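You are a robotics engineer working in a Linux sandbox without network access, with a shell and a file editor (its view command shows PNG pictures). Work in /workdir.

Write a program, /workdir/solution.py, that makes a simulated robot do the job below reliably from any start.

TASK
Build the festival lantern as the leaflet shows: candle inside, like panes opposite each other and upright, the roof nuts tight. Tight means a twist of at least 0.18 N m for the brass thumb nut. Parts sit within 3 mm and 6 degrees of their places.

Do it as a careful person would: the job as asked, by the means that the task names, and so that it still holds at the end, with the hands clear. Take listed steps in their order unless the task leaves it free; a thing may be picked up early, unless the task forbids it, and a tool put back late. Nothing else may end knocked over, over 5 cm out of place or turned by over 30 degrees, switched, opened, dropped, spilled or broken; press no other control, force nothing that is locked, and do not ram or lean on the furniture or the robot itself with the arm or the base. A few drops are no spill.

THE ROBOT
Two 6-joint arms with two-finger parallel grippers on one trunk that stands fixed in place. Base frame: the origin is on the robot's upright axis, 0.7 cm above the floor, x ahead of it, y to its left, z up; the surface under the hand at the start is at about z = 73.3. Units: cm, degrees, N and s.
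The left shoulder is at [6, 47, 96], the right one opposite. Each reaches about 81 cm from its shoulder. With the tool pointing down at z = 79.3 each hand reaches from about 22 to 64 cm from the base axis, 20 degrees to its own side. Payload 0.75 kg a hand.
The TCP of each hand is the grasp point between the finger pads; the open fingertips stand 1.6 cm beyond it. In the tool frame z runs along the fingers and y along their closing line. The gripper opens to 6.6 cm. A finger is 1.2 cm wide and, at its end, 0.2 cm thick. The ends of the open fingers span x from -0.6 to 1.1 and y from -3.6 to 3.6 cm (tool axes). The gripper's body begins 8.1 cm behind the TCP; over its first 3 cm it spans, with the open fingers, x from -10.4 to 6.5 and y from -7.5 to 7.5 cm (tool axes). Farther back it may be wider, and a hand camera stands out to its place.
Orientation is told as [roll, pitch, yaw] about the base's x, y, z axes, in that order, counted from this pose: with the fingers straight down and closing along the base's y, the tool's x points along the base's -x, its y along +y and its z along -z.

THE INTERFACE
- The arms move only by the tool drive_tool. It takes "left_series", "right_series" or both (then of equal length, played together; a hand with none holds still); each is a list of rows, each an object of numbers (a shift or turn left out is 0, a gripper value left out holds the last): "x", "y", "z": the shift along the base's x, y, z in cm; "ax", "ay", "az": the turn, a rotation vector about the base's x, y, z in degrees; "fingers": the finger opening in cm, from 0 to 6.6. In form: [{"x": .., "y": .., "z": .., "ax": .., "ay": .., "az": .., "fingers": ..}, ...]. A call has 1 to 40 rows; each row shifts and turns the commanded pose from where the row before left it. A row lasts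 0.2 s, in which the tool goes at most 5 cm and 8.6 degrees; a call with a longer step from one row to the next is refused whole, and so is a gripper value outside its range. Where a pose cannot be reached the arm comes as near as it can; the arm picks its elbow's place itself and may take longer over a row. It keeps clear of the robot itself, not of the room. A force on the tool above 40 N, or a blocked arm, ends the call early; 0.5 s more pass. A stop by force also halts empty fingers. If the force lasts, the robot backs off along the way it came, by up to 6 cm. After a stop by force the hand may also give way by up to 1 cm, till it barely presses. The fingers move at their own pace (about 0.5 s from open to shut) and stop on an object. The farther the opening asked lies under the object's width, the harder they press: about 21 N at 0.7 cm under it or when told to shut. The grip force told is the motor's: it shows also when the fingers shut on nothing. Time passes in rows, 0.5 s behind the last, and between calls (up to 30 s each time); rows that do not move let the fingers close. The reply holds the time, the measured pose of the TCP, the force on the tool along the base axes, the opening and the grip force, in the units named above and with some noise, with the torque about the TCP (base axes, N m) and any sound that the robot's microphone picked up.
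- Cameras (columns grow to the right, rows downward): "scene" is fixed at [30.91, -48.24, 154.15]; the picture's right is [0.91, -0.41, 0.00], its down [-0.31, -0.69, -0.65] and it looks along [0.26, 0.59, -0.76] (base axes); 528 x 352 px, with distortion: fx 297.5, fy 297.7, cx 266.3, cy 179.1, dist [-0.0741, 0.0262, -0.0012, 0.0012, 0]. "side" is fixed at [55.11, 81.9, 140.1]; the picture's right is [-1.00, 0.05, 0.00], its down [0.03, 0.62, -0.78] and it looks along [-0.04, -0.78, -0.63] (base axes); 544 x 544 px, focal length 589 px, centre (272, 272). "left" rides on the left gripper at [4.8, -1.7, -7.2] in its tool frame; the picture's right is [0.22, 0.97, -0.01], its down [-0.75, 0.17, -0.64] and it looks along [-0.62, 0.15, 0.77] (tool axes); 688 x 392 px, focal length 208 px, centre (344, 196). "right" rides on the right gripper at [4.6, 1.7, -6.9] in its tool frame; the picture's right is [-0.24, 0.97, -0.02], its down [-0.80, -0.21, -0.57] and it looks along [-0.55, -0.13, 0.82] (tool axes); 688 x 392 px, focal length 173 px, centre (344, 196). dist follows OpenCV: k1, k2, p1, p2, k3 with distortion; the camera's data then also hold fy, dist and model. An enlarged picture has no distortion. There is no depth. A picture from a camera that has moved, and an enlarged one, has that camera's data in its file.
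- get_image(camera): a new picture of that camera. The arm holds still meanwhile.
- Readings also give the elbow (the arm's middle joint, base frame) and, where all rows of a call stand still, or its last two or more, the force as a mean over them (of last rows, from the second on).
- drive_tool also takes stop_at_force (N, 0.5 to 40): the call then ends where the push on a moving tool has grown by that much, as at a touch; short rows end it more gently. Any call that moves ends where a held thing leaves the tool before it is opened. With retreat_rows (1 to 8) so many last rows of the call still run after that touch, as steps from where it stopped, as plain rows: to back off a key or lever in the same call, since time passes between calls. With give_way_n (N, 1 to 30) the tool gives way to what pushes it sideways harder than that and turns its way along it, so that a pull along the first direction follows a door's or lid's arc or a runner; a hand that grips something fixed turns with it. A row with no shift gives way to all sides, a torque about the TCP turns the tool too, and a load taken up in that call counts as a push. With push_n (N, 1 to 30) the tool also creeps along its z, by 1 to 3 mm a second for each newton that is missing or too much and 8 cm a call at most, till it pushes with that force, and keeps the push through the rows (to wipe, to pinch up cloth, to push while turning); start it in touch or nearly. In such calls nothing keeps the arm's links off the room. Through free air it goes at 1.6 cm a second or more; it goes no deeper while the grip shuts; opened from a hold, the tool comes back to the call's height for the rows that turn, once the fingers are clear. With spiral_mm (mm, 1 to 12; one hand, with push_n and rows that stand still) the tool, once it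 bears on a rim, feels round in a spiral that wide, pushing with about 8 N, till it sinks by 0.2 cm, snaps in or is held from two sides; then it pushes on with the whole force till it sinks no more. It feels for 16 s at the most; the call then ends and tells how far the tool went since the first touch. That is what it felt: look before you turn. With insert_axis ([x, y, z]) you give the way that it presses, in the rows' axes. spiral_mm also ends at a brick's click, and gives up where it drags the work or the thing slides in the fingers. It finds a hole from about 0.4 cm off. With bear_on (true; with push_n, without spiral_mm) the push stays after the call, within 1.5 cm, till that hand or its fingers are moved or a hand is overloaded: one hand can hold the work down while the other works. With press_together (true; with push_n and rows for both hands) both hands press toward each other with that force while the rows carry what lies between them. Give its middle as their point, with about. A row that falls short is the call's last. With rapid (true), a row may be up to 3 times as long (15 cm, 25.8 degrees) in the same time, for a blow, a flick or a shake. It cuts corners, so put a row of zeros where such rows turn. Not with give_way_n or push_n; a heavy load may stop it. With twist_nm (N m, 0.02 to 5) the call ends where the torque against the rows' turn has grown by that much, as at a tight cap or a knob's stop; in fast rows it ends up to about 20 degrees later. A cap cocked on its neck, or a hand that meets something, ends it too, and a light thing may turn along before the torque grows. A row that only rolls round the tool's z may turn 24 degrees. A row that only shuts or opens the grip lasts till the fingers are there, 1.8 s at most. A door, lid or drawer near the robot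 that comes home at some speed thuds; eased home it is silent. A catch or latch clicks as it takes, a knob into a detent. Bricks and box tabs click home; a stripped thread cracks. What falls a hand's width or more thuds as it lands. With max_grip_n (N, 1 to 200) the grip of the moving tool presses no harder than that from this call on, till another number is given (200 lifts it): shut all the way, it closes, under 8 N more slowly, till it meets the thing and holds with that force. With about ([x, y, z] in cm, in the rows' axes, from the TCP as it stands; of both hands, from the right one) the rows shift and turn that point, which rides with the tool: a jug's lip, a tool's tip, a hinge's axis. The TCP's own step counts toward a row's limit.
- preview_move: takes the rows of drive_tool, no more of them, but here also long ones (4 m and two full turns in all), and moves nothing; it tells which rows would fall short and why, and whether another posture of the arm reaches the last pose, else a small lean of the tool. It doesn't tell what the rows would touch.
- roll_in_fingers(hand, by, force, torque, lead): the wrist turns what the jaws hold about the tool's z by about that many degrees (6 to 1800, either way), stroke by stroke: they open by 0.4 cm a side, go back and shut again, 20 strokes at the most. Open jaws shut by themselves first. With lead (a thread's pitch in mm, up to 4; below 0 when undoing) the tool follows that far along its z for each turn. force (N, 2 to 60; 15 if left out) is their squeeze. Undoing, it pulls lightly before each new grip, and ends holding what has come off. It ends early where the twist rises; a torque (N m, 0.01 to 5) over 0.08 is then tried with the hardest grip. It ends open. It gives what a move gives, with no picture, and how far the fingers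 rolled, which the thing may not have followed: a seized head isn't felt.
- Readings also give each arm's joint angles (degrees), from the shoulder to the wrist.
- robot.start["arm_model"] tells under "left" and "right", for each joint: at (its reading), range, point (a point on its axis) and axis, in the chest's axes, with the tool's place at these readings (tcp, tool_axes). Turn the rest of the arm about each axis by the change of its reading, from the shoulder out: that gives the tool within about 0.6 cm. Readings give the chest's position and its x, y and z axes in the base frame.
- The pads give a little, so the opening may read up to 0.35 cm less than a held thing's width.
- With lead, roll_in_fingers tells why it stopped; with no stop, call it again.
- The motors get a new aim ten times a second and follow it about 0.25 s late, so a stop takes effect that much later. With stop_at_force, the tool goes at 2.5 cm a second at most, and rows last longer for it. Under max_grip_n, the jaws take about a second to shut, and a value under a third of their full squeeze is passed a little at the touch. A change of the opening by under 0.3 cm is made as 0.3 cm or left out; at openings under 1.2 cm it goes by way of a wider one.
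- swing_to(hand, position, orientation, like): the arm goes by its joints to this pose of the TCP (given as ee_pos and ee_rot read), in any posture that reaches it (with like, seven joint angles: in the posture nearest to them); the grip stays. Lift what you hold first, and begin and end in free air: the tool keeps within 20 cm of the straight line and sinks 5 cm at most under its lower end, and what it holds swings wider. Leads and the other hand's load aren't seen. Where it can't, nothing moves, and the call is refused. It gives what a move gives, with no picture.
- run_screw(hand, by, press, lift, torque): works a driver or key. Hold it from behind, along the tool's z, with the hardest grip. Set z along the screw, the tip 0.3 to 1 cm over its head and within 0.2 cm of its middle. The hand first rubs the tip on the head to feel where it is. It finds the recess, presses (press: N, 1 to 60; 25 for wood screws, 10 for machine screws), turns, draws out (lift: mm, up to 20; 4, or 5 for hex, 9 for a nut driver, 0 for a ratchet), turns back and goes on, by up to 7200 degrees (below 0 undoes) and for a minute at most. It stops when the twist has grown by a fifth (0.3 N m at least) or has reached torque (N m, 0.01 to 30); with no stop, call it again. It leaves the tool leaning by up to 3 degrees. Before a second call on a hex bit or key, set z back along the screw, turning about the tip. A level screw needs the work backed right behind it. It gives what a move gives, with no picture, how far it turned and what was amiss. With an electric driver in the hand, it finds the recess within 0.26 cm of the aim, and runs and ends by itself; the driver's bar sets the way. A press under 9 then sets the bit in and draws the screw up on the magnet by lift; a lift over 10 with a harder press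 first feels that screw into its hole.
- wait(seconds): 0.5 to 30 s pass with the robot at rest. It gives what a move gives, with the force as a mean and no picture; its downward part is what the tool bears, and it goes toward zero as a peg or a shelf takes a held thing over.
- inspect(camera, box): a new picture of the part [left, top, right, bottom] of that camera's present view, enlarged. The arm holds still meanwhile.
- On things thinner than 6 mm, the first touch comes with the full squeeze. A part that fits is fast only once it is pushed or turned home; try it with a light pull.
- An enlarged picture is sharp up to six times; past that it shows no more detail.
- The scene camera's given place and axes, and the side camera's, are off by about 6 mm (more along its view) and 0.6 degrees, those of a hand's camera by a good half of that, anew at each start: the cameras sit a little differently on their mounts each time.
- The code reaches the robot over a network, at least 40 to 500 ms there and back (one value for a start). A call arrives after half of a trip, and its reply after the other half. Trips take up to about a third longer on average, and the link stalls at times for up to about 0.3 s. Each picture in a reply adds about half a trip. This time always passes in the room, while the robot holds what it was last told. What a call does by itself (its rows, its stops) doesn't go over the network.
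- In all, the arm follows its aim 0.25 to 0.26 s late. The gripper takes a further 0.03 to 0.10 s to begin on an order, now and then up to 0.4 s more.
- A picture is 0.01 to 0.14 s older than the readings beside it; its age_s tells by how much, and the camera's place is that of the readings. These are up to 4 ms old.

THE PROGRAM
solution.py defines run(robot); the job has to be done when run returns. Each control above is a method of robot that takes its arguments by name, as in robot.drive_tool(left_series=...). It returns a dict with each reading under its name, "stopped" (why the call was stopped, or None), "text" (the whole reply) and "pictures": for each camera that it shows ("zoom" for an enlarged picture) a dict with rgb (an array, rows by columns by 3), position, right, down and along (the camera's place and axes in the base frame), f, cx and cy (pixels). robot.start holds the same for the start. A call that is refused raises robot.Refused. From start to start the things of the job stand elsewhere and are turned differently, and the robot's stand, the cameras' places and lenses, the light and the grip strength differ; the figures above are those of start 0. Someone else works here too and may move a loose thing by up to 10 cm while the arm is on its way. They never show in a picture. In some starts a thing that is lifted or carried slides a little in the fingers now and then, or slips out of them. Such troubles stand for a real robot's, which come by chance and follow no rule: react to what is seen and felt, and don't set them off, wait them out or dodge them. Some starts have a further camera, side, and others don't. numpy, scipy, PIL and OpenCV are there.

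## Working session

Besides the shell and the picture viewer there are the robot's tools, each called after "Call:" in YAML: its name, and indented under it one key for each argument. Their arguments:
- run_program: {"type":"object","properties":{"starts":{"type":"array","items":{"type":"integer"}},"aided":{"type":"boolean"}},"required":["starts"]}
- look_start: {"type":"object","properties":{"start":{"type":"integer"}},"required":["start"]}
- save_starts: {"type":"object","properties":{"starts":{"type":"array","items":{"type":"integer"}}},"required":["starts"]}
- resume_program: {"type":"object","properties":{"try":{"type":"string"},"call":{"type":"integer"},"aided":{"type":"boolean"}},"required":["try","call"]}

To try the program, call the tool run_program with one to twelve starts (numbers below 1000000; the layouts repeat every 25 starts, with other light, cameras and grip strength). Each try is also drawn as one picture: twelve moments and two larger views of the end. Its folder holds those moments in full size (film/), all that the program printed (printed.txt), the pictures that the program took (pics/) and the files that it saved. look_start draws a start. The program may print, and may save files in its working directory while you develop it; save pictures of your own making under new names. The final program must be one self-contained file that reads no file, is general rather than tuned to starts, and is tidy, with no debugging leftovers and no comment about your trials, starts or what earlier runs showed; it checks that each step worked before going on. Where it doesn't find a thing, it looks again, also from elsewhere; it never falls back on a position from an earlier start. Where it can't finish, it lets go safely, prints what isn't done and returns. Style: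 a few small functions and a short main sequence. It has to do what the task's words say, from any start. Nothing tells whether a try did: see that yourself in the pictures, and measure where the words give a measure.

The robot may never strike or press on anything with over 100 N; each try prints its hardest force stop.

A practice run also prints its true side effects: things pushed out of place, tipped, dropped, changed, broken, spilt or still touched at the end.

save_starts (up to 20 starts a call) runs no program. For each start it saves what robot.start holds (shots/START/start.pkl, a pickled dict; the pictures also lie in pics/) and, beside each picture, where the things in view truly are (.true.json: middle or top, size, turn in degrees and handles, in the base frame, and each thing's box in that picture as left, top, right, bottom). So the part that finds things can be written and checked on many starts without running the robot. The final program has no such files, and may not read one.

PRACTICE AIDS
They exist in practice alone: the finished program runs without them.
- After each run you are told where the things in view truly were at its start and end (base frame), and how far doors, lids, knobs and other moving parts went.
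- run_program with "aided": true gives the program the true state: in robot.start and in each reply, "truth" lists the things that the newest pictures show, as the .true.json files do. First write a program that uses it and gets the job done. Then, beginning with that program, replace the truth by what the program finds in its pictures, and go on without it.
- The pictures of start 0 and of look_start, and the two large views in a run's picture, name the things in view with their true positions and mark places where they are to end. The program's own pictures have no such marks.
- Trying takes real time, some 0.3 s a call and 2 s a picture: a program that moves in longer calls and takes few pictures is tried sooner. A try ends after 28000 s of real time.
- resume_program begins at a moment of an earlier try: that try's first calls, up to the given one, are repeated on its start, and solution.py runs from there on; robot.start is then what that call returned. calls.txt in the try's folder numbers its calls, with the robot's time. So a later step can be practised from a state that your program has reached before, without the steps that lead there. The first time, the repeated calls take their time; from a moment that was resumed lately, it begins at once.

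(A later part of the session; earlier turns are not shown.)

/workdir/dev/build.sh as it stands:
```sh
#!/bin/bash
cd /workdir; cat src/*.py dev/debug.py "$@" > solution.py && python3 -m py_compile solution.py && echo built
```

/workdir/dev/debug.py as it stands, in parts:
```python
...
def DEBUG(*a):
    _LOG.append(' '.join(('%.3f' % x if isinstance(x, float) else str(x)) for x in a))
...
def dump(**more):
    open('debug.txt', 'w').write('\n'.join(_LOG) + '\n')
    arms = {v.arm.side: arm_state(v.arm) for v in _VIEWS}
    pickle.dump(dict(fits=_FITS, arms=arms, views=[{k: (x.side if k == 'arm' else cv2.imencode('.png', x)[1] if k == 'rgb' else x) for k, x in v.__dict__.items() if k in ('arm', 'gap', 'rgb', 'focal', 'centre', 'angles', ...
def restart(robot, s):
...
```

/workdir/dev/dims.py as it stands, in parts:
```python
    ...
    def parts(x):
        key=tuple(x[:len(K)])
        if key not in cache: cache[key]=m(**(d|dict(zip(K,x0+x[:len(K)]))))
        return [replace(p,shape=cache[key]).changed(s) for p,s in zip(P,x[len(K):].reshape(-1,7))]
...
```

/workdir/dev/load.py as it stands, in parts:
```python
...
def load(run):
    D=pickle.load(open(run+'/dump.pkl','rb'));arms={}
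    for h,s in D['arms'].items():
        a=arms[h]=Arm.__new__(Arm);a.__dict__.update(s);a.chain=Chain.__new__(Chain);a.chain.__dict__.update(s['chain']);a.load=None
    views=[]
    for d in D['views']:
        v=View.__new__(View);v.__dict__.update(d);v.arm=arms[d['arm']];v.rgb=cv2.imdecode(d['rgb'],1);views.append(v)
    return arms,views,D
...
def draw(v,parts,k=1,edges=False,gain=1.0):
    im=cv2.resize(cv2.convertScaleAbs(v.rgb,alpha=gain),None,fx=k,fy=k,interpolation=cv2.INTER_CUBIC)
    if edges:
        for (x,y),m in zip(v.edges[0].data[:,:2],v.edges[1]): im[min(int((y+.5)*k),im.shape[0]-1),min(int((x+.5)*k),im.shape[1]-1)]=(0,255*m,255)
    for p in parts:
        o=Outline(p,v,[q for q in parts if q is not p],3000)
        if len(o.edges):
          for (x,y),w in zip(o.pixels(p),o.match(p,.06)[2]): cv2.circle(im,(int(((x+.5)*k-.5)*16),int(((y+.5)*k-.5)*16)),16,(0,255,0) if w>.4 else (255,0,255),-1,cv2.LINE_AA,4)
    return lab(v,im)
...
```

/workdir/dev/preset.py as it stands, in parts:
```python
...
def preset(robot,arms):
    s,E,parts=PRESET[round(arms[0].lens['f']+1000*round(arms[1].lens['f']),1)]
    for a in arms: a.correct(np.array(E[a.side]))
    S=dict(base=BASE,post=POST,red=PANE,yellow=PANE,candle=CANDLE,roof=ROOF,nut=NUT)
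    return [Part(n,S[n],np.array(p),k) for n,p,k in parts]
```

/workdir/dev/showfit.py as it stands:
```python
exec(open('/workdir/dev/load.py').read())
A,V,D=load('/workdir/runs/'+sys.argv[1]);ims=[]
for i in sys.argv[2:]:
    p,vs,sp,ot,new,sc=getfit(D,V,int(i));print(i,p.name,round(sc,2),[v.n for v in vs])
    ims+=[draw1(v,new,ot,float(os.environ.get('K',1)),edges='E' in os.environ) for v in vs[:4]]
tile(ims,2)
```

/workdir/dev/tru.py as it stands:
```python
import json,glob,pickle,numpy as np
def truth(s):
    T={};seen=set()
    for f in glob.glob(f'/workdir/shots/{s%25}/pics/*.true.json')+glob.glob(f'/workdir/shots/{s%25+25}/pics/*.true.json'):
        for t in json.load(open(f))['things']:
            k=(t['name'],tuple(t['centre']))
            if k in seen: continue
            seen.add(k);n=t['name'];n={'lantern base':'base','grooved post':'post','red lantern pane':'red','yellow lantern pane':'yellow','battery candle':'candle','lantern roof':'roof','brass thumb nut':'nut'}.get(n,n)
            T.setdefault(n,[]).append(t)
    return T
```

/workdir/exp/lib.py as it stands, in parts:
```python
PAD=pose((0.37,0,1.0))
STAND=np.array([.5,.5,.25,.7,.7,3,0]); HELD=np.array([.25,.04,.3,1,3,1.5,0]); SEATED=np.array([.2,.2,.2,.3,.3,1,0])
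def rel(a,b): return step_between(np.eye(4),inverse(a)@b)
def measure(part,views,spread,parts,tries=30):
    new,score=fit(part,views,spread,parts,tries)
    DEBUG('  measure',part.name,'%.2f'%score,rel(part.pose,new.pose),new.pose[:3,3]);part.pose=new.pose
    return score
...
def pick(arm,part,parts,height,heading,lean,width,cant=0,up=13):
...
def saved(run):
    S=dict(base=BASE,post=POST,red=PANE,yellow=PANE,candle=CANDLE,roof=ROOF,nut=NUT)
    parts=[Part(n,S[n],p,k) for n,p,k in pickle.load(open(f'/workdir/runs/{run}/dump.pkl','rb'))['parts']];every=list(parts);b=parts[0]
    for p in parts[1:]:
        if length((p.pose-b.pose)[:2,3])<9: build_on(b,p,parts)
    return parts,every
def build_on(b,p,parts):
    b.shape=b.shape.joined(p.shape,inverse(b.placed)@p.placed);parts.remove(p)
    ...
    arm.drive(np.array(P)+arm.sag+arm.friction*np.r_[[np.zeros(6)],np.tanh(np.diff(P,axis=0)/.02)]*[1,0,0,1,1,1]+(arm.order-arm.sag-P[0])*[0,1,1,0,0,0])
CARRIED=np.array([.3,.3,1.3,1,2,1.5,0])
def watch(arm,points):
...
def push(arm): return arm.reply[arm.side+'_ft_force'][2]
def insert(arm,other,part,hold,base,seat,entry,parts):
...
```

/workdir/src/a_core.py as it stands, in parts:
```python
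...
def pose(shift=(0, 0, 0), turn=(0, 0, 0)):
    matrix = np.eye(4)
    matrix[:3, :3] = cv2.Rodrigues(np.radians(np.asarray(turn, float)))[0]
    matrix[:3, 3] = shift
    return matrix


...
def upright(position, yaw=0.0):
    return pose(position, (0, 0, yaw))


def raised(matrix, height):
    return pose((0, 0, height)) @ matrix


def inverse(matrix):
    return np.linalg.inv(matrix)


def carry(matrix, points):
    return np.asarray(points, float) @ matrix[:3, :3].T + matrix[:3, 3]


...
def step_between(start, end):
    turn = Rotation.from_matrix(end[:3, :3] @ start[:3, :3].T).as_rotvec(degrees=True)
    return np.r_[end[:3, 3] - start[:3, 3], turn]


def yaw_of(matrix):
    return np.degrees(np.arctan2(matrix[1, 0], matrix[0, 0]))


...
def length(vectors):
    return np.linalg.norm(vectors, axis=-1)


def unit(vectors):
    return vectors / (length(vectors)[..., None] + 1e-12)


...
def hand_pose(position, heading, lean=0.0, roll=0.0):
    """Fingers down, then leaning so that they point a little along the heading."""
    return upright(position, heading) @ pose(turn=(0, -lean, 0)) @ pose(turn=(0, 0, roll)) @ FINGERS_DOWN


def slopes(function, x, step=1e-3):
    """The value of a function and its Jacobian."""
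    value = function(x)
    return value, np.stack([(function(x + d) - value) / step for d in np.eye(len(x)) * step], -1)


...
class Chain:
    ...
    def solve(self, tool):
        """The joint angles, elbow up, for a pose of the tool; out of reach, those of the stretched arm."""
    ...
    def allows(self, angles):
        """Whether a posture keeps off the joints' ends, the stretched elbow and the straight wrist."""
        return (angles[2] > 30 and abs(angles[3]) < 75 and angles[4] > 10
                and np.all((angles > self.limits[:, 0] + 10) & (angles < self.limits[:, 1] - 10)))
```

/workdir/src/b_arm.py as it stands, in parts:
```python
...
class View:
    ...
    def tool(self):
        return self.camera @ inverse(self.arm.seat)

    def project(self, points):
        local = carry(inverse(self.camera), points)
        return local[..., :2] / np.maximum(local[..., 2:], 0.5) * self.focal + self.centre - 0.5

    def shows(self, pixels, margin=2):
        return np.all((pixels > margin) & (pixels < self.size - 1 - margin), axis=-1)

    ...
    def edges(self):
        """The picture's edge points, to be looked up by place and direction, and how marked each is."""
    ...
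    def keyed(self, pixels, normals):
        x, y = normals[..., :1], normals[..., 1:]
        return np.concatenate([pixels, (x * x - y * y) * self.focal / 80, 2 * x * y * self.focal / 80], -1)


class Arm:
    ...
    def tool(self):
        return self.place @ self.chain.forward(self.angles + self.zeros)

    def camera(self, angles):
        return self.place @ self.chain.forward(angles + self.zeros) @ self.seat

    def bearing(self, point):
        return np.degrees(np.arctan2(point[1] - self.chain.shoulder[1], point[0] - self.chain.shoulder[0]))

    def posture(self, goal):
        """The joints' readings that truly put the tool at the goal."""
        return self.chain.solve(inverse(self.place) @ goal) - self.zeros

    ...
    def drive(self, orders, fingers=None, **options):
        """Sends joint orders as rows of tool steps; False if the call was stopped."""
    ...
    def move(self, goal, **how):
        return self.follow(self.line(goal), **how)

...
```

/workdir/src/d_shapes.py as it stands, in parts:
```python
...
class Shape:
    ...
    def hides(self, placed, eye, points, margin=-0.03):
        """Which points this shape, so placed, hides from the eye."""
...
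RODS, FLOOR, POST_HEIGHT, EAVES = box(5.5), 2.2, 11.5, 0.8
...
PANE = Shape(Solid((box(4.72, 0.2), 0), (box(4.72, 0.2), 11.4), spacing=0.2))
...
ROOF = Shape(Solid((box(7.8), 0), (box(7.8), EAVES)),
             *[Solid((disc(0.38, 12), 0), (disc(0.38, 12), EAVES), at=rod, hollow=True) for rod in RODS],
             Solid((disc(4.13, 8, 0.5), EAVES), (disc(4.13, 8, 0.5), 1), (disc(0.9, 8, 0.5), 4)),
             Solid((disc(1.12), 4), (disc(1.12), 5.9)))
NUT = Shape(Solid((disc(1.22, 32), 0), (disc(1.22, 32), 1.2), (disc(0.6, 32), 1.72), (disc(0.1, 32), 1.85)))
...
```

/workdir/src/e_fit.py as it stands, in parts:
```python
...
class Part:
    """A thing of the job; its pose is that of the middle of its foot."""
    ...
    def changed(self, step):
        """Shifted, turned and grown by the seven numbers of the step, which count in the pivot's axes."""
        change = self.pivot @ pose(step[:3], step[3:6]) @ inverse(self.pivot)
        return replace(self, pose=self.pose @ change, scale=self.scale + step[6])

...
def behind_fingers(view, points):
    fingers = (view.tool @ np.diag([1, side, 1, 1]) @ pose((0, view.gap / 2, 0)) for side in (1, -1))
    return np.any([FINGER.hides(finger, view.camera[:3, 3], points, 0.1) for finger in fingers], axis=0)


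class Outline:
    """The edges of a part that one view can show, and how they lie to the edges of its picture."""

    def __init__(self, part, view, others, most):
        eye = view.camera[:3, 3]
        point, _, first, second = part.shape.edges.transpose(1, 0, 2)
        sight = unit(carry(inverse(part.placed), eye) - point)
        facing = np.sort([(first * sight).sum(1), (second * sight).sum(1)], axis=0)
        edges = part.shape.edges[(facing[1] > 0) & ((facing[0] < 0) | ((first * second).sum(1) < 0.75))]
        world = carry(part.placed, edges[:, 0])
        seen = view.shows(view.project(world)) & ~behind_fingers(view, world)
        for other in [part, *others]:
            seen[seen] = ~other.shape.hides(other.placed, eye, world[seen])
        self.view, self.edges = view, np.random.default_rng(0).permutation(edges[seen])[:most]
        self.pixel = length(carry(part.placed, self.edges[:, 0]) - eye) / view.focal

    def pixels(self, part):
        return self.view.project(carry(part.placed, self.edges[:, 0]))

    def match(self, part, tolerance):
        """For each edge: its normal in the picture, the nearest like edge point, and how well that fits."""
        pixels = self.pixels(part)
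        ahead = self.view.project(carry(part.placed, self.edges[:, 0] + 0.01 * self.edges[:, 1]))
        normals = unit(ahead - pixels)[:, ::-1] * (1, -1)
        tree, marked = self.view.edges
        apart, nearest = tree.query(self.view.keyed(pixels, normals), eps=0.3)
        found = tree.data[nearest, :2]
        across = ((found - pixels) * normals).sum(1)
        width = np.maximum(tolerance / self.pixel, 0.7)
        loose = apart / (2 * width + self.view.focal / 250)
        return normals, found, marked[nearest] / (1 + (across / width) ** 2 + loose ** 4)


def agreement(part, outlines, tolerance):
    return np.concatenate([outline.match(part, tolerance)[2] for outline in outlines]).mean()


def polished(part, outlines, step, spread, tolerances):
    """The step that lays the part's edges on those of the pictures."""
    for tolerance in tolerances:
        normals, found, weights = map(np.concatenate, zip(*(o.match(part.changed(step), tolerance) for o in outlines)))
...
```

View /tmp/s.png

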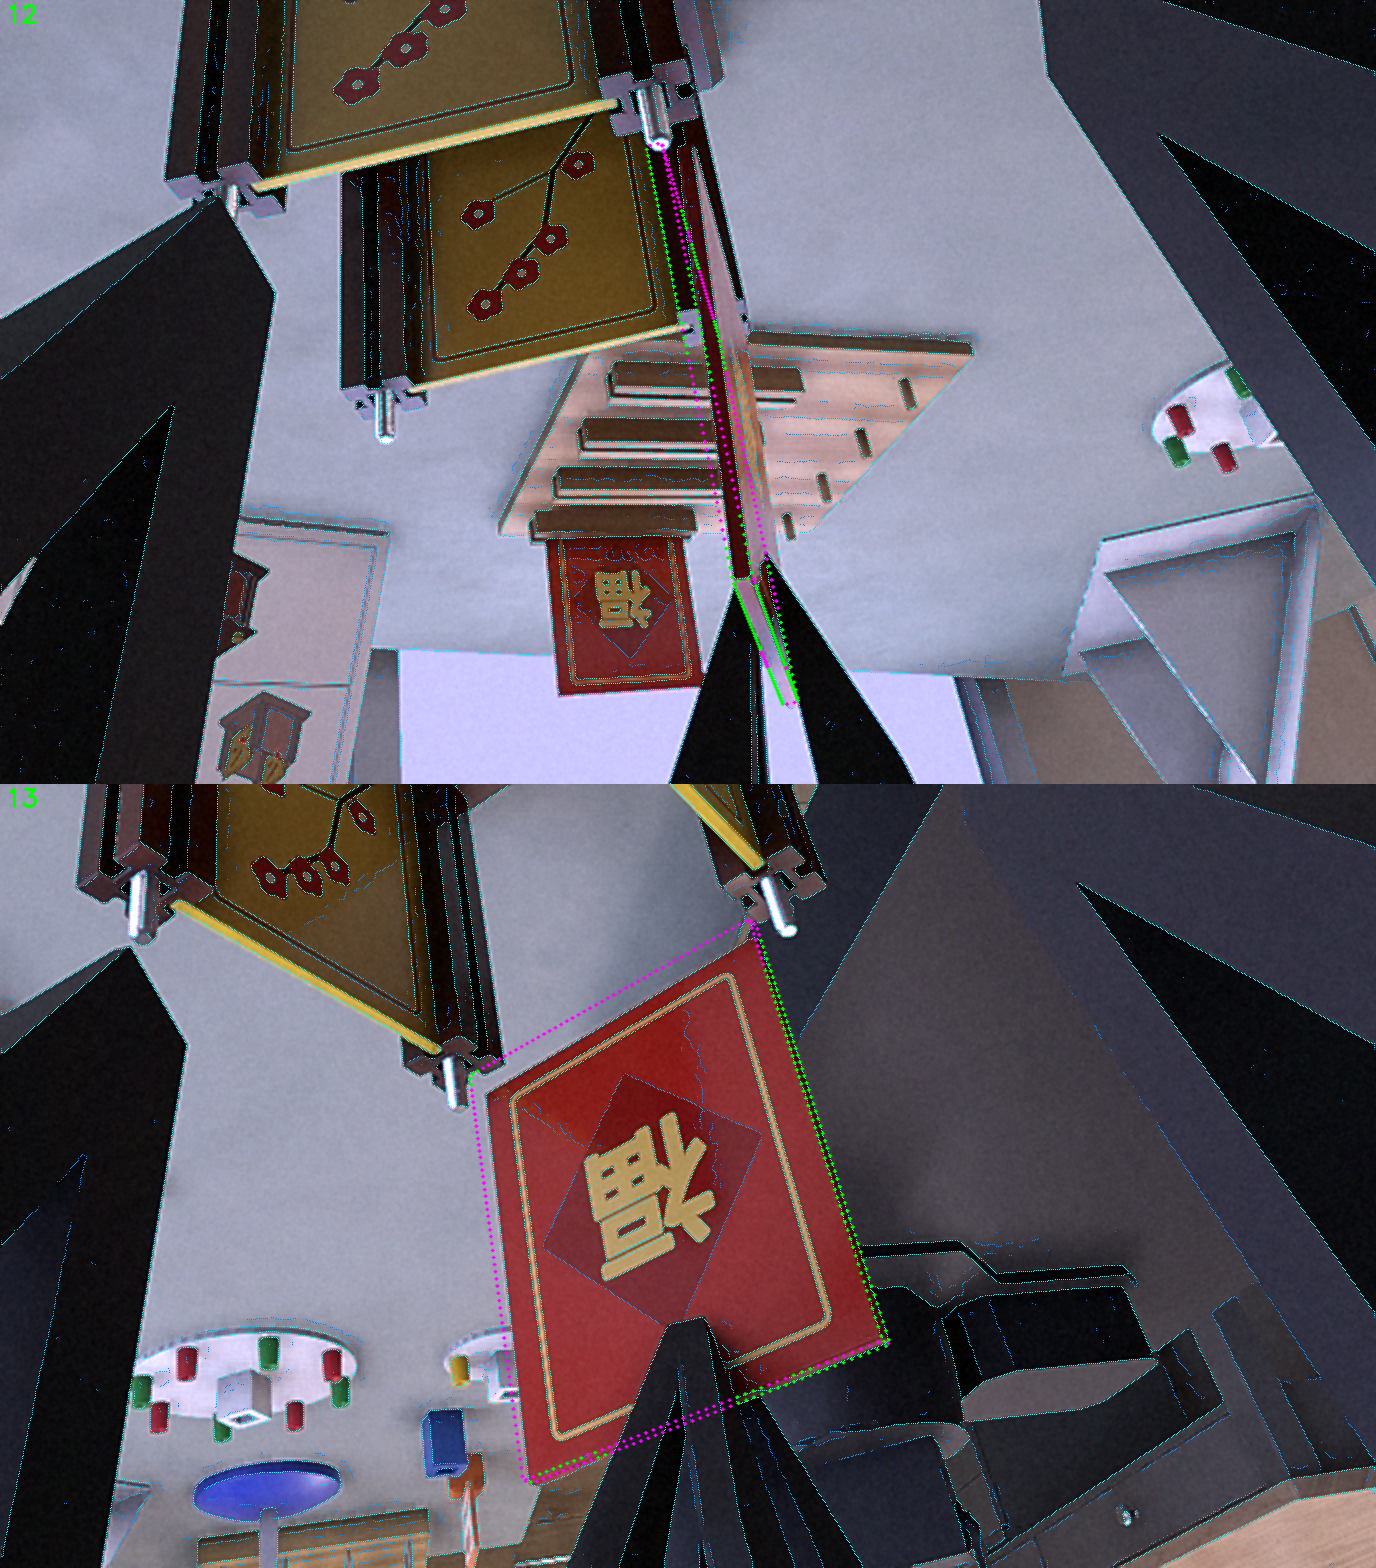

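```bash
cd /workdir && python3 - <<'E'
p='src/e_fit.py';s=open(p).read()
s=s[:s.index('class Outline:')]+'''class Outline:
    """The edges of a part that one view can show, and how they move in its picture with a step of the part."""

    def __init__(self, part, view, others, most):
        eye, chance = view.camera[:3, 3], np.random.default_rng(0)
        point, direction, first, second = part.shape.edges.transpose(1, 0, 2)
        sight = unit(carry(inverse(part.placed), eye) - point)
        facing = np.sort([(first * sight).sum(1), (second * sight).sum(1)], axis=0)
        seen = (facing[1] > 0) & ((facing[0] < 0) | ((first * second).sum(1) < 0.75))
        world = carry(part.placed, point)
        seen &= view.shows(view.project(world)) & (length(np.cross(sight, direction)) > chance.random(len(seen)))
        seen[seen] = ~behind_fingers(view, world[seen])
        for other in [part, *others]:
            seen[seen] = ~other.shape.hides(other.placed, eye, world[seen])
        chosen = chance.permutation(np.flatnonzero(seen))[:most]
        self.view, self.pixel = view, length(world[chosen] - eye) / view.focal
        self.pixels, self.slopes = slopes(lambda step: view.project(carry(part.changed(step).placed, point[chosen])),
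                                          np.zeros(7))
        ahead = view.project(carry(part.placed, (point + 0.01 * direction)[chosen]))
        self.normals = unit(ahead - self.pixels)[:, ::-1] * (1, -1)

    def match(self, steps, tolerance):
        """After each step, for each edge: the way to the picture's nearest like edge, its slopes, and how it fits."""
        pixels = self.pixels[:, None] + (self.slopes @ steps.T).transpose(0, 2, 1)
        normals = np.broadcast_to(self.normals[:, None], pixels.shape)
        tree, marked = self.view.edges
        apart, nearest = tree.query(self.view.keyed(pixels, normals), eps=0.3)
        width = np.maximum(tolerance / self.pixel, 0.7)[:, None]
        across = ((tree.data[nearest, :2] - pixels) * normals).sum(2) / width
        loose = apart / (2 * width + self.view.focal / 250)
        rates = np.einsum("nk,nkj->nj", self.normals, self.slopes) / width
        return across, rates, marked[nearest] / (1 + across ** 2 + loose ** 4)


def polish(outlines, steps, centre, spread, tolerances):
    """Lets the steps lay the outlines on the pictures' edges; gives the best one and the share of edges it meets."""
    for tolerance in tolerances:
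        across, rates, fits = map(np.concatenate, zip(*(outline.match(steps, tolerance) for outline in outlines)))
        best = np.argsort(-fits.sum(0))[:1 + len(steps) // 2]
        weighted = (0.3 * fits.T[best, None]) ** 2 * rates.T
        pull = weighted @ across.T[best, :, None] + ((centre - steps[best]) / spread ** 2)[..., None]
        steps = steps[best] + np.linalg.solve(weighted @ rates + np.diag(spread ** -2), pull)[..., 0]
    return steps[0], fits[:, best[0]].sum() / (len(fits) + 5)


def fit(part, views, spread, others=(), tries=300):
    """The part as the views show it, within about `spread` of its present pose, and the share of its edges seen."""
    spread, centre = np.maximum(spread, 1e-4), np.zeros(7)
    others = [other for other in others if other is not part]
    for most, count, reach, tolerances in [(300, tries, 1, (0.3, 0.25, 0.2, 0.15, 0.1, 0.07, 0.05, 0.05)),
                                           (600, tries // 8, 0.4, (0.15, 0.1, 0.07, 0.05, 0.05)),
                                           (2000, 1, 0, (0.06, 0.04, 0.03, 0.03, 0.05))]:
        outlines = [Outline(part, view, others, most // len(views)) for view in views]
        steps = np.random.default_rng(0).uniform(-reach, reach, (count, 7)) * spread
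        step, agreement = polish(outlines, steps * np.tanh(np.arange(count) / 5)[:, None], centre, spread, tolerances)
        part, centre = part.changed(step), centre - step
    return part, agreement
'''
open(p,'w').write(s)
p='dev/load.py';s=open(p).read()
s=s.replace("zip(o.pixels(p),o.match(p,.06)[2])","zip(o.pixels,o.match(np.zeros((1,7)),.06)[2][:,0])")
open(p,'w').write(s)
E
cat > /tmp/p.py <<'E'
exec(open('dev/load.py').read())
import time
A,V,D=load('runs/027_start22')
for i in range(10,22,2):
  for tries in (100,300):
    t=time.time();p=Part('red',PANE,upright((28.13,10.18,88.9),-133),1.0,pose((0,0,9.7)))
    q,sc=fit(p,V[i:i+2],np.array([.3,.3,1.3,3,3,1.5,0]),tries=tries);print(i,'%.2f %.2fs'%(sc,time.time()-t),step_between(np.eye(4),inverse(p.pose)@q.pose))
E
OMP_NUM_THREADS=1 python3 /tmp/p.py
```

```text
10 0.64 0.12s [-0.34 -0.58  0.11 -3.47  1.18  0.9 ]
10 0.64 0.12s [-0.34 -0.58  0.11 -3.47  1.18  0.9 ]
12 0.63 0.12s [-0.21 -0.69  0.03 -3.65  1.43  0.91]
12 0.63 0.12s [-0.21 -0.69  0.02 -3.7   1.46  0.89]
14 0.63 0.12s [-0.16 -0.73  0.13 -3.8   0.85  0.65]
14 0.63 0.13s [-0.16 -0.73  0.13 -3.8   0.85  0.65]
16 0.63 0.12s [-0.03 -0.75  0.31 -3.8   0.78  0.66]
16 0.63 0.12s [-0.03 -0.75  0.31 -3.8   0.78  0.66]
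18 0.65 0.12s [-0.06 -0.67  0.15 -3.64  0.79  1.06]
18 0.65 0.12s [-0.06 -0.67  0.15 -3.64  0.79  1.06]
20 0.62 0.12s [ 0.08 -0.8  -0.14 -4.07  0.35  0.67]
20 0.64 0.13s [ 0.06 -0.82 -0.18 -4.3   0.52  0.61]
```

```bash
cd /workdir && python3 - <<'E'
p='exp/lib.py';s=open(p).read()
s=s.replace("[.3,.3,1.3,1,2,1.5,0]","[.3,.3,1.3,4,4,1.5,0]").replace("fit(part,views,spread,parts,tries)","fit(part,views,spread,parts)").replace("HELD=np.array([.25,.04,.3,1,3,1.5,0])","HELD=np.array([.25,.04,.3,4,2,1.5,0])")
open(p,'w').write(s)
E
dev/build.sh dev/preset.py exp/lib.py exp/e9.py
```

```text
built
```

Call:
resume_program:
  try: "018_start22"
  call: 171

```text
start 22: the program crashed; ended at 615 s after 160 calls; force stops 0; side effects: none; picture: runs/028_start22/film.png
truly, at the start (base frame, cm): lantern base middle [53.3, 9.3, 81.7], turned -73.0 degrees; grooved post middle [47.5, 41.1, 80.9], turned -21.0 degrees; grooved post middle [54.0, 43.2, 80.9], turned -75.0 degrees; grooved post middle [58.7, 47.5, 80.9], turned -137.0 degrees; grooved post middle [64.0, 46.7, 80.9], turned 120.0 degrees; red lantern pane middle [67.5, 36.6, 80.8], turned -71.0 degrees; yellow lantern pane middle [56.2, 32.7, 80.8], turned -71.0 degrees; red lantern pane middle [61.8, 34.6, 80.8], turned -71.0 degrees; yellow lantern pane middle [50.5, 30.8, 80.8], turned -71.0 degrees; battery candle middle [58.0, -32.9, 77.8], turned 113.0 degrees; lantern roof middle [67.6, -17.1, 77.1], turned -85.0 degrees; brass thumb nut middle [44.9, -10.6, 75.1], turned 105.0 degrees; brass thumb nut middle [52.7, -17.0, 75.1], turned 138.0 degrees; brass thumb nut middle [40.2, -13.2, 75.1], turned 111.0 degrees; brass thumb nut middle [49.3, -12.9, 75.1], turned 72.0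 degrees; pine parts board middle [57.4, 37.9, 75.6], turned -71.0 degrees
truly, at the end (base frame, cm): lantern base middle [32.1, 5.8, 81.7], turned -43.0 degrees; grooved post middle [32.4, -2.0, 82.1], turned -44.0 degrees; grooved post middle [39.8, 6.1, 82.1], turned -132.0 degrees; grooved post middle [24.3, 5.5, 82.1], turned 135.0 degrees; grooved post middle [31.7, 13.5, 82.1], turned 47.0 degrees; red lantern pane middle [36.1, 2.0, 82.0], turned -133.0 degrees; yellow lantern pane middle [28.4, 1.7, 82.0], turned -42.0 degrees; red lantern pane middle [28.0, 9.5, 82.0], turned -132.0 degrees; yellow lantern pane middle [35.7, 9.8, 82.0], turned -42.0 degrees; battery candle middle [58.0, -32.9, 77.8], turned 113.0 degrees; lantern roof middle [65.9, -10.2, 77.1], turned -84.0 degrees; brass thumb nut middle [44.9, -10.6, 75.1], turned 105.0 degrees; brass thumb nut middle [52.7, -17.0, 75.1], turned 138.0 degrees; brass thumb nut middle [40.2, -13.2, 75.1], turned 111.0 degrees; brass thumb nut middle [49.3, -12.9, 75.1], turned 72.0 degrees; gold candy pot middle [75.9, -35.3, 76.9], turned -33.0 degrees
Traceback (most recent call last):
  File "solution.py", line 733, in run
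    hold=pick(R,roof,parts,5*s,R.bearing(roof.pose[:3,3]),30,2.2,up=18)
  File "solution.py", line 639, in pick
    arm.move(raised(G,3),fingers=width+1.6,pace=.5);arm.move(raised(G,.8),pace=.3);arm.move(G,pace=.3)
                                                                                   ~~~~~~~~^^^^^^^^^^^
  File "solution.py", line 283, in move
    return self.follow(self.line(goal), **how)
                       ~~~~~~~~~^^^^^^
  File "solution.py", line 279, in line
    raise Failure(f"the {self.side} hand cannot reach {goal[:3, 3].round()}")
<run_path>.Failure: the right hand cannot reach [ 67. -17.  80.]
```

```bash
cd /workdir && grep -v '^    \. ' runs/028_start22/debug.txt | grep -v '^down\|^at\|^shut\|measure base'| head -50;grep -v '^    \. ' runs/028_start22/debug.txt | tail -10; wc -l runs/028_start22/calls.txt
```

```text
  measure yellow 0.86 [ 0.01 -0.38 -0.16 -2.23  0.16 -1.14] [50.53 31.19 75.13]
  measure yellow 0.91 [0.02 0.34 0.09 1.98 0.19 0.09] [50.88 31.22 88.13]
  measure yellow 0.59 [-0.1   0.03  0.52  0.4   0.12 -0.06] [35.75 10.61 89.19]
seen [-0.1   0.18  1.12  0.55 -0.29 -0.18]
  measure yellow 0.76 [ 0.01 -0.33 -0.05 -1.55  0.16 -0.53] [56.44 33.14 75.1 ]
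  measure yellow 0.92 [-0.01  0.22  0.01  1.26  0.04  0.05] [56.63 33.16 87.89]
  measure yellow 0.64 [-0.11  0.05  0.42  0.02  0.18  0.  ] [28.1   2.49 89.47]
seen [-0.21 -0.09  1.51  0.09  0.07  0.32]
  measure red 0.92 [ 0.19 -0.08 -0.01  2.71  0.09  0.27] [62.43 34.89 75.03]
  measure red 0.89 [-0.05 -0.46  0.04 -2.73  0.24  0.09] [60.38 34.9  87.65]
  measure red 0.65 [ 0.04  0.02  0.1  -0.26 -0.81  0.  ] [28.05 10.07 89.14]
seen [ 0.03  0.08  1.14 -0.21 -0.49 -0.62]
  measure red 0.76 [ 0.22 -0.3   0.03  0.36  0.04 -1.14] [67.61 36.69 75.18]
  measure red 0.90 [ 0.02 -0.06  0.07 -0.39  0.22  0.05] [67.25 37.36 87.4 ]
  measure red 0.64 [ 0.01  0.03 -0.48 -0.27 -0.72 -0.14] [36.07  2.67 88.56]
seen [-0.05 -0.05  0.62 -0.23 -0.76 -0.13]
  measure roof 0.81 [-0.01  0.03  0.    0.09 -0.05  0.16] [ 67.44 -16.76  73.76]
down 5.778 [0.06 0.1  0.21 0.26 0.08 0.05] [1.0, -1.2, 1.3]
down 4.578 [0.02 0.1  0.29 0.26 0.13 0.05] [0.1, -1.3, 1.1]
down 3.378 [ 0.07  0.1   0.24  0.26  0.18 -0.06] [0.1, 0.5, 2.2]
down 2.178 [ 0.06  0.1   0.19  0.17  0.22 -0.11] [0.2, 0.7, 3.1]
down 0.978 [ 0.06  0.11  0.16  0.17  0.27 -0.11] [-0.2, -0.1, 1.6]
down 0.391 [ 0.05  0.11  0.22  0.17  0.28 -0.12] [-0.6, 0.6, 1.8]
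down 0.091 [ 0.04  0.14  0.22  0.26  0.29 -0.08] [-0.1, 0.4, 1.4]
down -0.209 [ 0.04  0.12  0.16  0.26  0.31 -0.08] [0.9, -0.8, 1.3]
down -0.509 [ 0.06  0.15  0.44  0.34  0.12 -0.04] [0.0, -0.4, 9.5]
  measure roof 0.81 [-0.01  0.03  0.    0.09 -0.05  0.16] [ 67.44 -16.76  73.76]
331 runs/028_start22/calls.txt
```

```bash
cd /workdir && cat > exp/e10.py <<'E'

def run(robot):
  try:
    arms=L,R=restart(robot,22);preset(robot,arms);parts,every=saved('028_start22')
    base=parts[0];s=base.scale
    roof=[p for p in parts if p.shape is ROOF][0];roof.pose=upright((65.8,-9.8,73.8),-84)
    hold=pick(R,roof,parts,5*s,R.bearing(roof.pose[:3,3]),37,2.2,up=18)
    seats=[upright((0,0,13.7*s),a) for a in(0,90,180,270)]
    seat=min(seats,key=lambda S:abs(R.posture(base.pose@S@inverse(hold))[5]))
    insert(R,L,roof,hold,base,seat,1.5*s,parts)
    R.drive([R.order],fingers=4);R.move(raised(R.tool,6),pace=.5);roof.pose=base.pose@seat;build_on(base,roof,parts)
    R.move(pose((0,-12,0))@R.tool)
    nut=[p for p in parts if p.shape is NUT][1]
    hold=pick(R,nut,parts,1.0*s,R.bearing(nut.pose[:3,3]),0,2.4,up=19)
    rod=min(RODS,key=lambda r:length(carry(base.placed,[*r,0])-R.chain.shoulder))
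    seat=upright(np.r_[rod,14.5]*s,yaw_of(nut.pose)-yaw_of(base.pose)+30);entry=.7*s
    at=lambda z:base.pose@seat@pose((0,0,z))@inverse(hold)
    R.move(at(entry+3));R.move(at(entry+1.4),pace=.3);R.move(at(entry+.9),pace=.3)
    hold=sight(R,L,nut,hold,base,seat,entry,parts)
    for z in (.5,.25,0,-.2,-.4,-.6,-.8):
        R.move(at(entry+z),pace=.2,learn=z>0);DEBUG('down',z,rel(at(entry)@hold,R.tool@hold),R.reply['right_ft_force'])
        if push(R)>5: break
    sight(R,L,nut,hold,base,seat,entry,parts)
  finally: dump(parts=[(p.name,p.pose,p.scale) for p in every])
E
dev/build.sh dev/preset.py exp/lib.py exp/e10.py
```

```text
built
```

Call:
resume_program:
  try: "028_start22"
  call: 331

```text
start 22: the program crashed; ended at 630 s after 9 calls; force stops 0; side effects: none; picture: runs/029_start22/film.png
truly, at the start (base frame, cm): lantern base middle [53.3, 9.3, 81.7], turned -73.0 degrees; grooved post middle [47.5, 41.1, 80.9], turned -21.0 degrees; grooved post middle [54.0, 43.2, 80.9], turned -75.0 degrees; grooved post middle [58.7, 47.5, 80.9], turned -137.0 degrees; grooved post middle [64.0, 46.7, 80.9], turned 120.0 degrees; red lantern pane middle [67.5, 36.6, 80.8], turned -71.0 degrees; yellow lantern pane middle [56.2, 32.7, 80.8], turned -71.0 degrees; red lantern pane middle [61.8, 34.6, 80.8], turned -71.0 degrees; yellow lantern pane middle [50.5, 30.8, 80.8], turned -71.0 degrees; battery candle middle [58.0, -32.9, 77.8], turned 113.0 degrees; lantern roof middle [67.6, -17.1, 77.1], turned -85.0 degrees; brass thumb nut middle [44.9, -10.6, 75.1], turned 105.0 degrees; brass thumb nut middle [52.7, -17.0, 75.1], turned 138.0 degrees; brass thumb nut middle [40.2, -13.2, 75.1], turned 111.0 degrees; brass thumb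 nut middle [49.3, -12.9, 75.1], turned 72.0 degrees; pine parts board middle [57.4, 37.9, 75.6], turned -71.0 degrees
truly, at the end (base frame, cm): lantern base middle [32.1, 5.8, 81.7], turned -43.0 degrees; grooved post middle [32.4, -2.0, 82.1], turned -44.0 degrees; grooved post middle [39.8, 6.1, 82.1], turned -132.0 degrees; grooved post middle [24.3, 5.4, 82.1], turned 137.0 degrees; grooved post middle [31.7, 13.5, 82.1], turned 47.0 degrees; red lantern pane middle [36.2, 2.1, 82.0], turned -132.0 degrees; yellow lantern pane middle [28.4, 1.7, 82.0], turned -42.0 degrees; red lantern pane middle [28.0, 9.4, 82.0], turned -132.0 degrees; yellow lantern pane middle [35.7, 9.8, 82.0], turned -42.0 degrees; battery candle middle [58.0, -32.9, 77.8], turned 113.0 degrees; lantern roof middle [65.9, -10.2, 77.1], turned -84.0 degrees; brass thumb nut middle [44.9, -10.6, 75.1], turned 105.0 degrees; brass thumb nut middle [52.7, -17.0, 75.1], turned 138.0 degrees; brass thumb nut middle [40.2, -13.2, 75.1], turned 111.0 degrees; brass thumb nut middle [49.3, -12.9, 75.1], turned 72.0 degrees; leaflet middle [86.4, 4.9, 87.1], turned -86.0 degrees
Traceback (most recent call last):
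  File "solution.py", line 723, in run
    hold=pick(R,roof,parts,5*s,R.bearing(roof.pose[:3,3]),37,2.2,up=18)
  File "solution.py", line 639, in pick
    arm.move(raised(G,3),fingers=width+1.6,pace=.5);arm.move(raised(G,.8),pace=.3);arm.move(G,pace=.3)
                                                                                   ~~~~~~~~^^^^^^^^^^^
  File "solution.py", line 283, in move
    return self.follow(self.line(goal), **how)
                       ~~~~~~~~~^^^^^^
  File "solution.py", line 279, in line
    raise Failure(f"the {self.side} hand cannot reach {goal[:3, 3].round()}")
<run_path>.Failure: the right hand cannot reach [ 66. -10.  80.]
```

```bash
cd /workdir && grep -v '^    \. [tv]' runs/029_start22/debug.txt | head -70; wc -l runs/029_start22/calls.txt
```

```text
    . fit 0
  measure roof 0.76 [-0.04  0.03  0.01 -0.32  0.1  -0.36] [65.83 -9.76 73.81]
340 runs/029_start22/calls.txt
```

```bash
cd /workdir && sed -i 's/self.limits\[:, 0\] + 10/self.limits[:, 0] + 3/; s/self.limits\[:, 1\] - 10/self.limits[:, 1] - 3/' src/b_arm.py && dev/build.sh dev/preset.py exp/lib.py exp/e10.py
```

```text
built
```

Call:
resume_program:
  try: "028_start22"
  call: 331

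```text
start 22: the program crashed; ended at 630 s after 9 calls; force stops 0; side effects: none; picture: runs/030_start22/film.png
truly, at the start (base frame, cm): lantern base middle [53.3, 9.3, 81.7], turned -73.0 degrees; grooved post middle [47.5, 41.1, 80.9], turned -21.0 degrees; grooved post middle [54.0, 43.2, 80.9], turned -75.0 degrees; grooved post middle [58.7, 47.5, 80.9], turned -137.0 degrees; grooved post middle [64.0, 46.7, 80.9], turned 120.0 degrees; red lantern pane middle [67.5, 36.6, 80.8], turned -71.0 degrees; yellow lantern pane middle [56.2, 32.7, 80.8], turned -71.0 degrees; red lantern pane middle [61.8, 34.6, 80.8], turned -71.0 degrees; yellow lantern pane middle [50.5, 30.8, 80.8], turned -71.0 degrees; battery candle middle [58.0, -32.9, 77.8], turned 113.0 degrees; lantern roof middle [67.6, -17.1, 77.1], turned -85.0 degrees; brass thumb nut middle [44.9, -10.6, 75.1], turned 105.0 degrees; brass thumb nut middle [52.7, -17.0, 75.1], turned 138.0 degrees; brass thumb nut middle [40.2, -13.2, 75.1], turned 111.0 degrees; brass thumb nut middle [49.3, -12.9, 75.1], turned 72.0 degrees; pine parts board middle [57.4, 37.9, 75.6], turned -71.0 degrees
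truly, at the end (base frame, cm): lantern base middle [32.1, 5.8, 81.7], turned -43.0 degrees; grooved post middle [32.4, -2.0, 82.1], turned -44.0 degrees; grooved post middle [39.8, 6.1, 82.1], turned -132.0 degrees; grooved post middle [24.3, 5.4, 82.1], turned 137.0 degrees; grooved post middle [31.7, 13.5, 82.1], turned 47.0 degrees; red lantern pane middle [36.2, 2.1, 82.0], turned -132.0 degrees; yellow lantern pane middle [28.4, 1.7, 82.0], turned -42.0 degrees; red lantern pane middle [28.0, 9.4, 82.0], turned -132.0 degrees; yellow lantern pane middle [35.7, 9.8, 82.0], turned -42.0 degrees; battery candle middle [58.0, -32.9, 77.8], turned 113.0 degrees; lantern roof middle [65.9, -10.2, 77.1], turned -84.0 degrees; brass thumb nut middle [44.9, -10.6, 75.1], turned 105.0 degrees; brass thumb nut middle [52.7, -17.0, 75.1], turned 138.0 degrees; brass thumb nut middle [40.2, -13.2, 75.1], turned 111.0 degrees; brass thumb nut middle [49.3, -12.9, 75.1], turned 72.0 degrees; leaflet middle [86.4, 4.9, 87.1], turned -86.0 degrees
Traceback (most recent call last):
  File "solution.py", line 723, in run
    hold=pick(R,roof,parts,5*s,R.bearing(roof.pose[:3,3]),37,2.2,up=18)
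  File "solution.py", line 639, in pick
    arm.move(raised(G,3),fingers=width+1.6,pace=.5);arm.move(raised(G,.8),pace=.3);arm.move(G,pace=.3)
                                                                                   ~~~~~~~~^^^^^^^^^^^
  File "solution.py", line 283, in move
    return self.follow(self.line(goal), **how)
                       ~~~~~~~~~^^^^^^
  File "solution.py", line 279, in line
    raise Failure(f"the {self.side} hand cannot reach {goal[:3, 3].round()}")
<run_path>.Failure: the right hand cannot reach [ 66. -10.  80.]
```

```bash
cd /workdir && grep -v '^    \. [tv]' runs/030_start22/debug.txt | head -70; wc -l runs/030_start22/calls.txt
```

```text
    . fit 0
  measure roof 0.76 [-0.04  0.03  0.01 -0.31  0.1  -0.36] [65.83 -9.76 73.81]
340 runs/030_start22/calls.txt
```

```bash
cd /workdir && python3 -c "
exec(open('dev/load.py').read())
A,V,D=load('runs/030_start22');R=A['right'];print(R.chain.limits,R.chain.crook,R.zeros)
p=np.array([65.83,-9.76,78.8])
for l in range(25,65,5): print(l,R.posture(hand_pose(p,R.bearing(p),l)@pose((-.37,0,-1))))
for s in range(25):
    T=truth(s);print(s,*['%s %.0f'%(k,max(length(np.array(t['centre'][:2])-[6,-47]) for t in T[k])) for k in ('roof','candle','nut') if k in T],'roofL %.0f'%length(np.array(T['roof'][0]['centre'][:2])-[6,47]),end=' | ' if s%3<2 else '\n')
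"
```

```text
[[-175.  175.]
 [-104.   70.]
 [   2.  178.]
 [-175.  175.]
 [-105.  126.]
 [-175.  175.]] 11.22848662892498 [ 0.67 -0.04  0.56 -3.76  1.34 -1.86]
25 [30.46 77.07 10.66  4.11 65.4   1.03]
30 [30.44 67.12 32.25  4.27 48.77  0.86]
35 [30.42 61.91 44.62  4.51 36.6   0.61]
40 [30.4  58.83 53.08  4.9  26.23  0.22]
45 [30.38 56.9  59.59  5.69 16.66 -0.57]
50 [30.36 55.8  64.76  8.02  7.6  -2.9 ]
55 [ 30.34  55.4   68.87  77.84  -0.59 -72.73]
60 [30.33 55.61 72.04 -1.7  -9.55  6.81]
0 roof 65 candle 55 nut 58 roofL 83 | 1 roof 70 candle 53 nut 57 roofL 86 | 2 roof 66 candle 68 nut 53 roofL 82
3 roof 67 candle 64 nut 62 roofL 87 | 4 roof 62 candle 54 nut 56 roofL 90 | 5 roof 63 candle 52 nut 55 roofL 87
6 roof 67 candle 60 nut 57 roofL 84 | 7 roof 65 candle 49 nut 54 roofL 84 | 8 roof 66 candle 57 nut 64 roofL 82
9 roof 69 candle 58 nut 55 roofL 86 | 10 roof 68 candle 52 nut 72 roofL 83 | 11 roof 62 candle 48 nut 63 roofL 107
12 roof 66 candle 50 nut 58 roofL 93 | 13 roof 68 candle 53 nut 64 roofL 78 | 14 roof 69 candle 71 nut 59 roofL 81
15 roof 53 candle 53 nut 40 roofL 98 | 16 roof 67 candle 57 nut 54 roofL 84 | 17 roof 61 candle 50 nut 52 roofL 91
18 roof 64 candle 69 nut 55 roofL 85 | 19 roof 72 candle 60 nut 60 roofL 87 | 20 roof 57 candle 58 nut 53 roofL 91
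21 roof 68 candle 58 nut 59 roofL 85 | 22 roof 68 candle 54 nut 56 roofL 89 | 23 roof 70 candle 55 nut 67 roofL 85
24 roof 59 candle 38 nut 51 roofL 90 | 
```

```bash
cd /workdir && sed -i 's/self.limits\[:, 0\] + 10/self.limits[:, 0] + 3/; s/self.limits\[:, 1\] - 10/self.limits[:, 1] - 3/' src/a_core.py && grep -n 'limits\[' src/*.py && dev/build.sh dev/preset.py exp/lib.py exp/e10.py
```

```text
src/a_core.py:134:                and np.all((angles > self.limits[:, 0] + 3) & (angles < self.limits[:, 1] - 3)))
built
```

Call:
resume_program:
  try: "028_start22"
  call: 331

```text
start 22: the program crashed; ended at 760 s after 79 calls; force stops 0; side effects: lantern roof is still touched; picture: runs/031_start22/film.png
truly, at the start (base frame, cm): lantern base middle [53.3, 9.3, 81.7], turned -73.0 degrees; grooved post middle [47.5, 41.1, 80.9], turned -21.0 degrees; grooved post middle [54.0, 43.2, 80.9], turned -75.0 degrees; grooved post middle [58.7, 47.5, 80.9], turned -137.0 degrees; grooved post middle [64.0, 46.7, 80.9], turned 120.0 degrees; red lantern pane middle [67.5, 36.6, 80.8], turned -71.0 degrees; yellow lantern pane middle [56.2, 32.7, 80.8], turned -71.0 degrees; red lantern pane middle [61.8, 34.6, 80.8], turned -71.0 degrees; yellow lantern pane middle [50.5, 30.8, 80.8], turned -71.0 degrees; battery candle middle [58.0, -32.9, 77.8], turned 113.0 degrees; lantern roof middle [67.6, -17.1, 77.1], turned -85.0 degrees; brass thumb nut middle [44.9, -10.6, 75.1], turned 105.0 degrees; brass thumb nut middle [52.7, -17.0, 75.1], turned 138.0 degrees; brass thumb nut middle [40.2, -13.2, 75.1], turned 111.0 degrees; brass thumb nut middle [49.3, -12.9, 75.1], turned 72.0 degrees; pine parts board middle [57.4, 37.9, 75.6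], turned -71.0 degrees
truly, at the end (base frame, cm): lantern base middle [32.1, 5.8, 81.7], turned -43.0 degrees; grooved post middle [32.4, -2.0, 82.1], turned -44.0 degrees; grooved post middle [39.8, 6.1, 82.1], turned -132.0 degrees; grooved post middle [24.3, 5.5, 82.1], turned 137.0 degrees; grooved post middle [31.7, 13.5, 82.1], turned 47.0 degrees; red lantern pane middle [36.2, 2.1, 82.0], turned -132.0 degrees; yellow lantern pane middle [28.4, 1.7, 82.0], turned -42.0 degrees; red lantern pane middle [28.0, 9.4, 82.0], turned -132.0 degrees; yellow lantern pane middle [35.7, 9.8, 82.0], turned -42.0 degrees; battery candle middle [58.0, -32.9, 77.8], turned 113.0 degrees; lantern roof middle [32.2, 5.6, 92.4], turned -43.0 degrees; brass thumb nut middle [44.9, -10.6, 75.1], turned 105.0 degrees; brass thumb nut middle [52.7, -17.0, 75.1], turned 138.0 degrees; brass thumb nut middle [40.2, -13.2, 75.1], turned 111.0 degrees; brass thumb nut middle [49.3, -12.9, 75.1], turned 72.0 degrees; pine parts board middle [58.1, 38.1, 75.6], turned -71.0 degrees
Traceback (most recent call last):
  File "solution.py", line 726, in run
    insert(R,L,roof,hold,base,seat,1.5*s,parts)
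    ~~~~~~^^^^^^^^^^^^^^^^^^^^^^^^^^^^^^^^^^^^^
  File "solution.py", line 716, in insert
    raise Failure('blocked')
<run_path>.Failure: blocked
```

```bash
cd /workdir && grep -v '^    \. [tv]' runs/031_start22/debug.txt | head -70; wc -l runs/031_start22/calls.txt
```

```text
    . fit 0
  measure roof 0.77 [-0.02  0.03  0.   -0.24  0.08 -0.38] [65.83 -9.77 73.8 ]
at grasp [ 0.08  0.1   0.02 -0.15  0.03 -0.19]
shut [ 0.16  0.08  0.12 -0.21 -0.17 -0.15]
    . fit 1
  measure roof 0.65 [-0.05  0.08  0.18  0.08  0.13 -0.1 ] [ 65.39 -10.05  92.05]
    . fit 2
  measure base 0.51 [ 0.07 -0.13  0.11  0.01  0.1  -0.56] [31.91  6.3  74.4 ]
    . fit 3
  measure roof 0.55 [-0.06  0.   -0.05  0.62  0.1   0.18] [32.05  6.48 90.56]
seen [-0.21  0.23  0.96  0.89 -0.07  0.94]
down 1.500 [-0.06  0.07  0.12  0.45  0.09  0.23] [1.1, 0.8, 0.1]
down 1.200 [-0.04  0.15  0.19  0.49  0.02  0.09] [0.2, -0.1, 0.1]
down 0.825 [-0.03  0.1   0.23  0.59  0.01  0.28] [0.6, -0.1, 0.6]
down 0.356 [-0.06  0.3   0.69  1.08  0.19  0.03] [-0.2, -1.2, 3.3]
    . fit 4
  measure base 0.53 [ 0.06 -0.08 -0.11 -0.22  0.06 -1.04] [31.9   6.2  74.29]
    . fit 5
  measure roof 0.54 [ 0.02 -0.02 -0.03 -0.16 -0.44 -0.19] [32.17  6.05 90.42]
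seen [ 0.09  0.01  0.93 -0.07 -0.53  0.55]
down 1.500 [-0.14  0.04  0.27  0.33  0.16  0.36] [0.3, 0.0, -0.9]
down 1.200 [-0.09  0.01  0.15  0.25  0.14  0.2 ] [0.3, 0.1, 1.0]
down 0.825 [-0.04  0.11  0.36  0.45 -0.11  0.27] [-0.6, -0.4, 0.8]
down 0.356 [-0.11  0.3   0.73  1.06 -0.02  0.42] [-0.1, -2.0, 4.5]
    . fit 6
  measure base 0.53 [ 0.02 -0.02 -0.25 -0.02 -0.07  0.04] [31.9   6.18 74.04]
    . fit 7
  measure roof 0.50 [ 0.07 -0.01 -0.01 -0.03 -0.33 -0.18] [32.18  6.13 90.49]
seen [ 0.05  0.1   1.25  0.14 -0.4  -0.21]
down 1.500 [-0.01  0.06  0.15  0.13  0.17 -0.08] [-0.5, -1.3, 0.1]
down 1.200 [-0.02  0.1   0.24  0.27  0.07  0.03] [0.8, 0.2, 1.4]
down 0.825 [-0.11  0.28  0.52  0.88  0.16  0.18] [0.5, 1.6, 7.8]
    . fit 8
  measure base 0.53 [-0.01 -0.02  0.02 -0.13 -0.07 -0.04] [31.88  6.17 74.06]
    . fit 9
  measure roof 0.53 [ 0.01 -0.    0.04  0.15 -0.48 -0.11] [32.13  6.23 90.43]
seen [-0.04  0.11  1.17  0.71 -0.24  0.11]
down 1.500 [-0.03  0.07  0.1   0.21  0.02 -0.2 ] [-0.1, -0.3, 0.7]
down 1.200 [-0.01  0.17  0.26  0.55 -0.08  0.06] [-0.4, 0.1, 2.1]
down 0.825 [-0.05  0.27  0.55  0.96  0.    0.05] [-0.7, 0.9, 2.8]
down 0.356 [-0.11  0.48  1.02  1.51  0.49  0.22] [-0.9, -0.6, 6.7]
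    . fit 10
  measure base 0.55 [-0.   -0.   -0.03 -0.06 -0.05 -0.01] [31.88  6.17 74.02]
    . fit 11
  measure roof 0.56 [-0.02  0.01 -0.03 -0.09 -0.2  -0.13] [32.19  6.06 90.11]
seen [ 0.14  0.02  0.89 -0.24 -0.24 -0.19]
down 1.500 [ 0.03  0.11  0.36  0.41  0.05 -0.05] [0.4, 0.5, 0.0]
down 1.200 [0.01 0.11 0.28 0.39 0.07 0.09] [-1.2, -1.0, 1.5]
down 0.825 [-0.03  0.31  0.58  0.96 -0.03  0.3 ] [0.2, 0.4, 2.9]
    . fit 12
  measure base 0.53 [ 0.01 -0.01 -0.02 -0.14  0.02  0.06] [31.87  6.15 74.  ]
    . fit 13
  measure roof 0.53 [ 0.05  0.   -0.    0.06  0.01 -0.14] [32.05  6.13 90.3 ]
seen [-0.02 -0.05  1.09  0.04  0.11 -0.34]
down 1.500 [-0.04 -0.07  0.04 -0.03 -0.09  0.39] [-2.2, -3.5, -1.5]
down 1.200 [-0.11  0.02  0.36  0.19  0.17  0.45] [-0.6, 0.0, 1.3]
down 0.825 [-0.1   0.16  0.65  0.59 -0.08  0.67] [-0.8, -1.8, 3.6]
410 runs/031_start22/calls.txt
```

```bash
cd /workdir && python3 dev/showfit.py 031_start22 2 3 12 13
```

```text
2 base 0.51 [2, 3]Traceback (most recent call last):
  File "/workdir/dev/showfit.py", line 5, in <module>
    ims+=[draw1(v,new,ot,float(os.environ.get('K',1)),edges='E' in os.environ) for v in vs[:4]]
          ~~~~~^^^^^^^^^^^^^^^^^^^^^^^^^^^^^^^^^^^^^^^^^^^^^^^^^^^^^^^^^^^^^^^
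  File "<string>", line 52, in draw1
AttributeError: 'Outline' object has no attribute 'edges'
```

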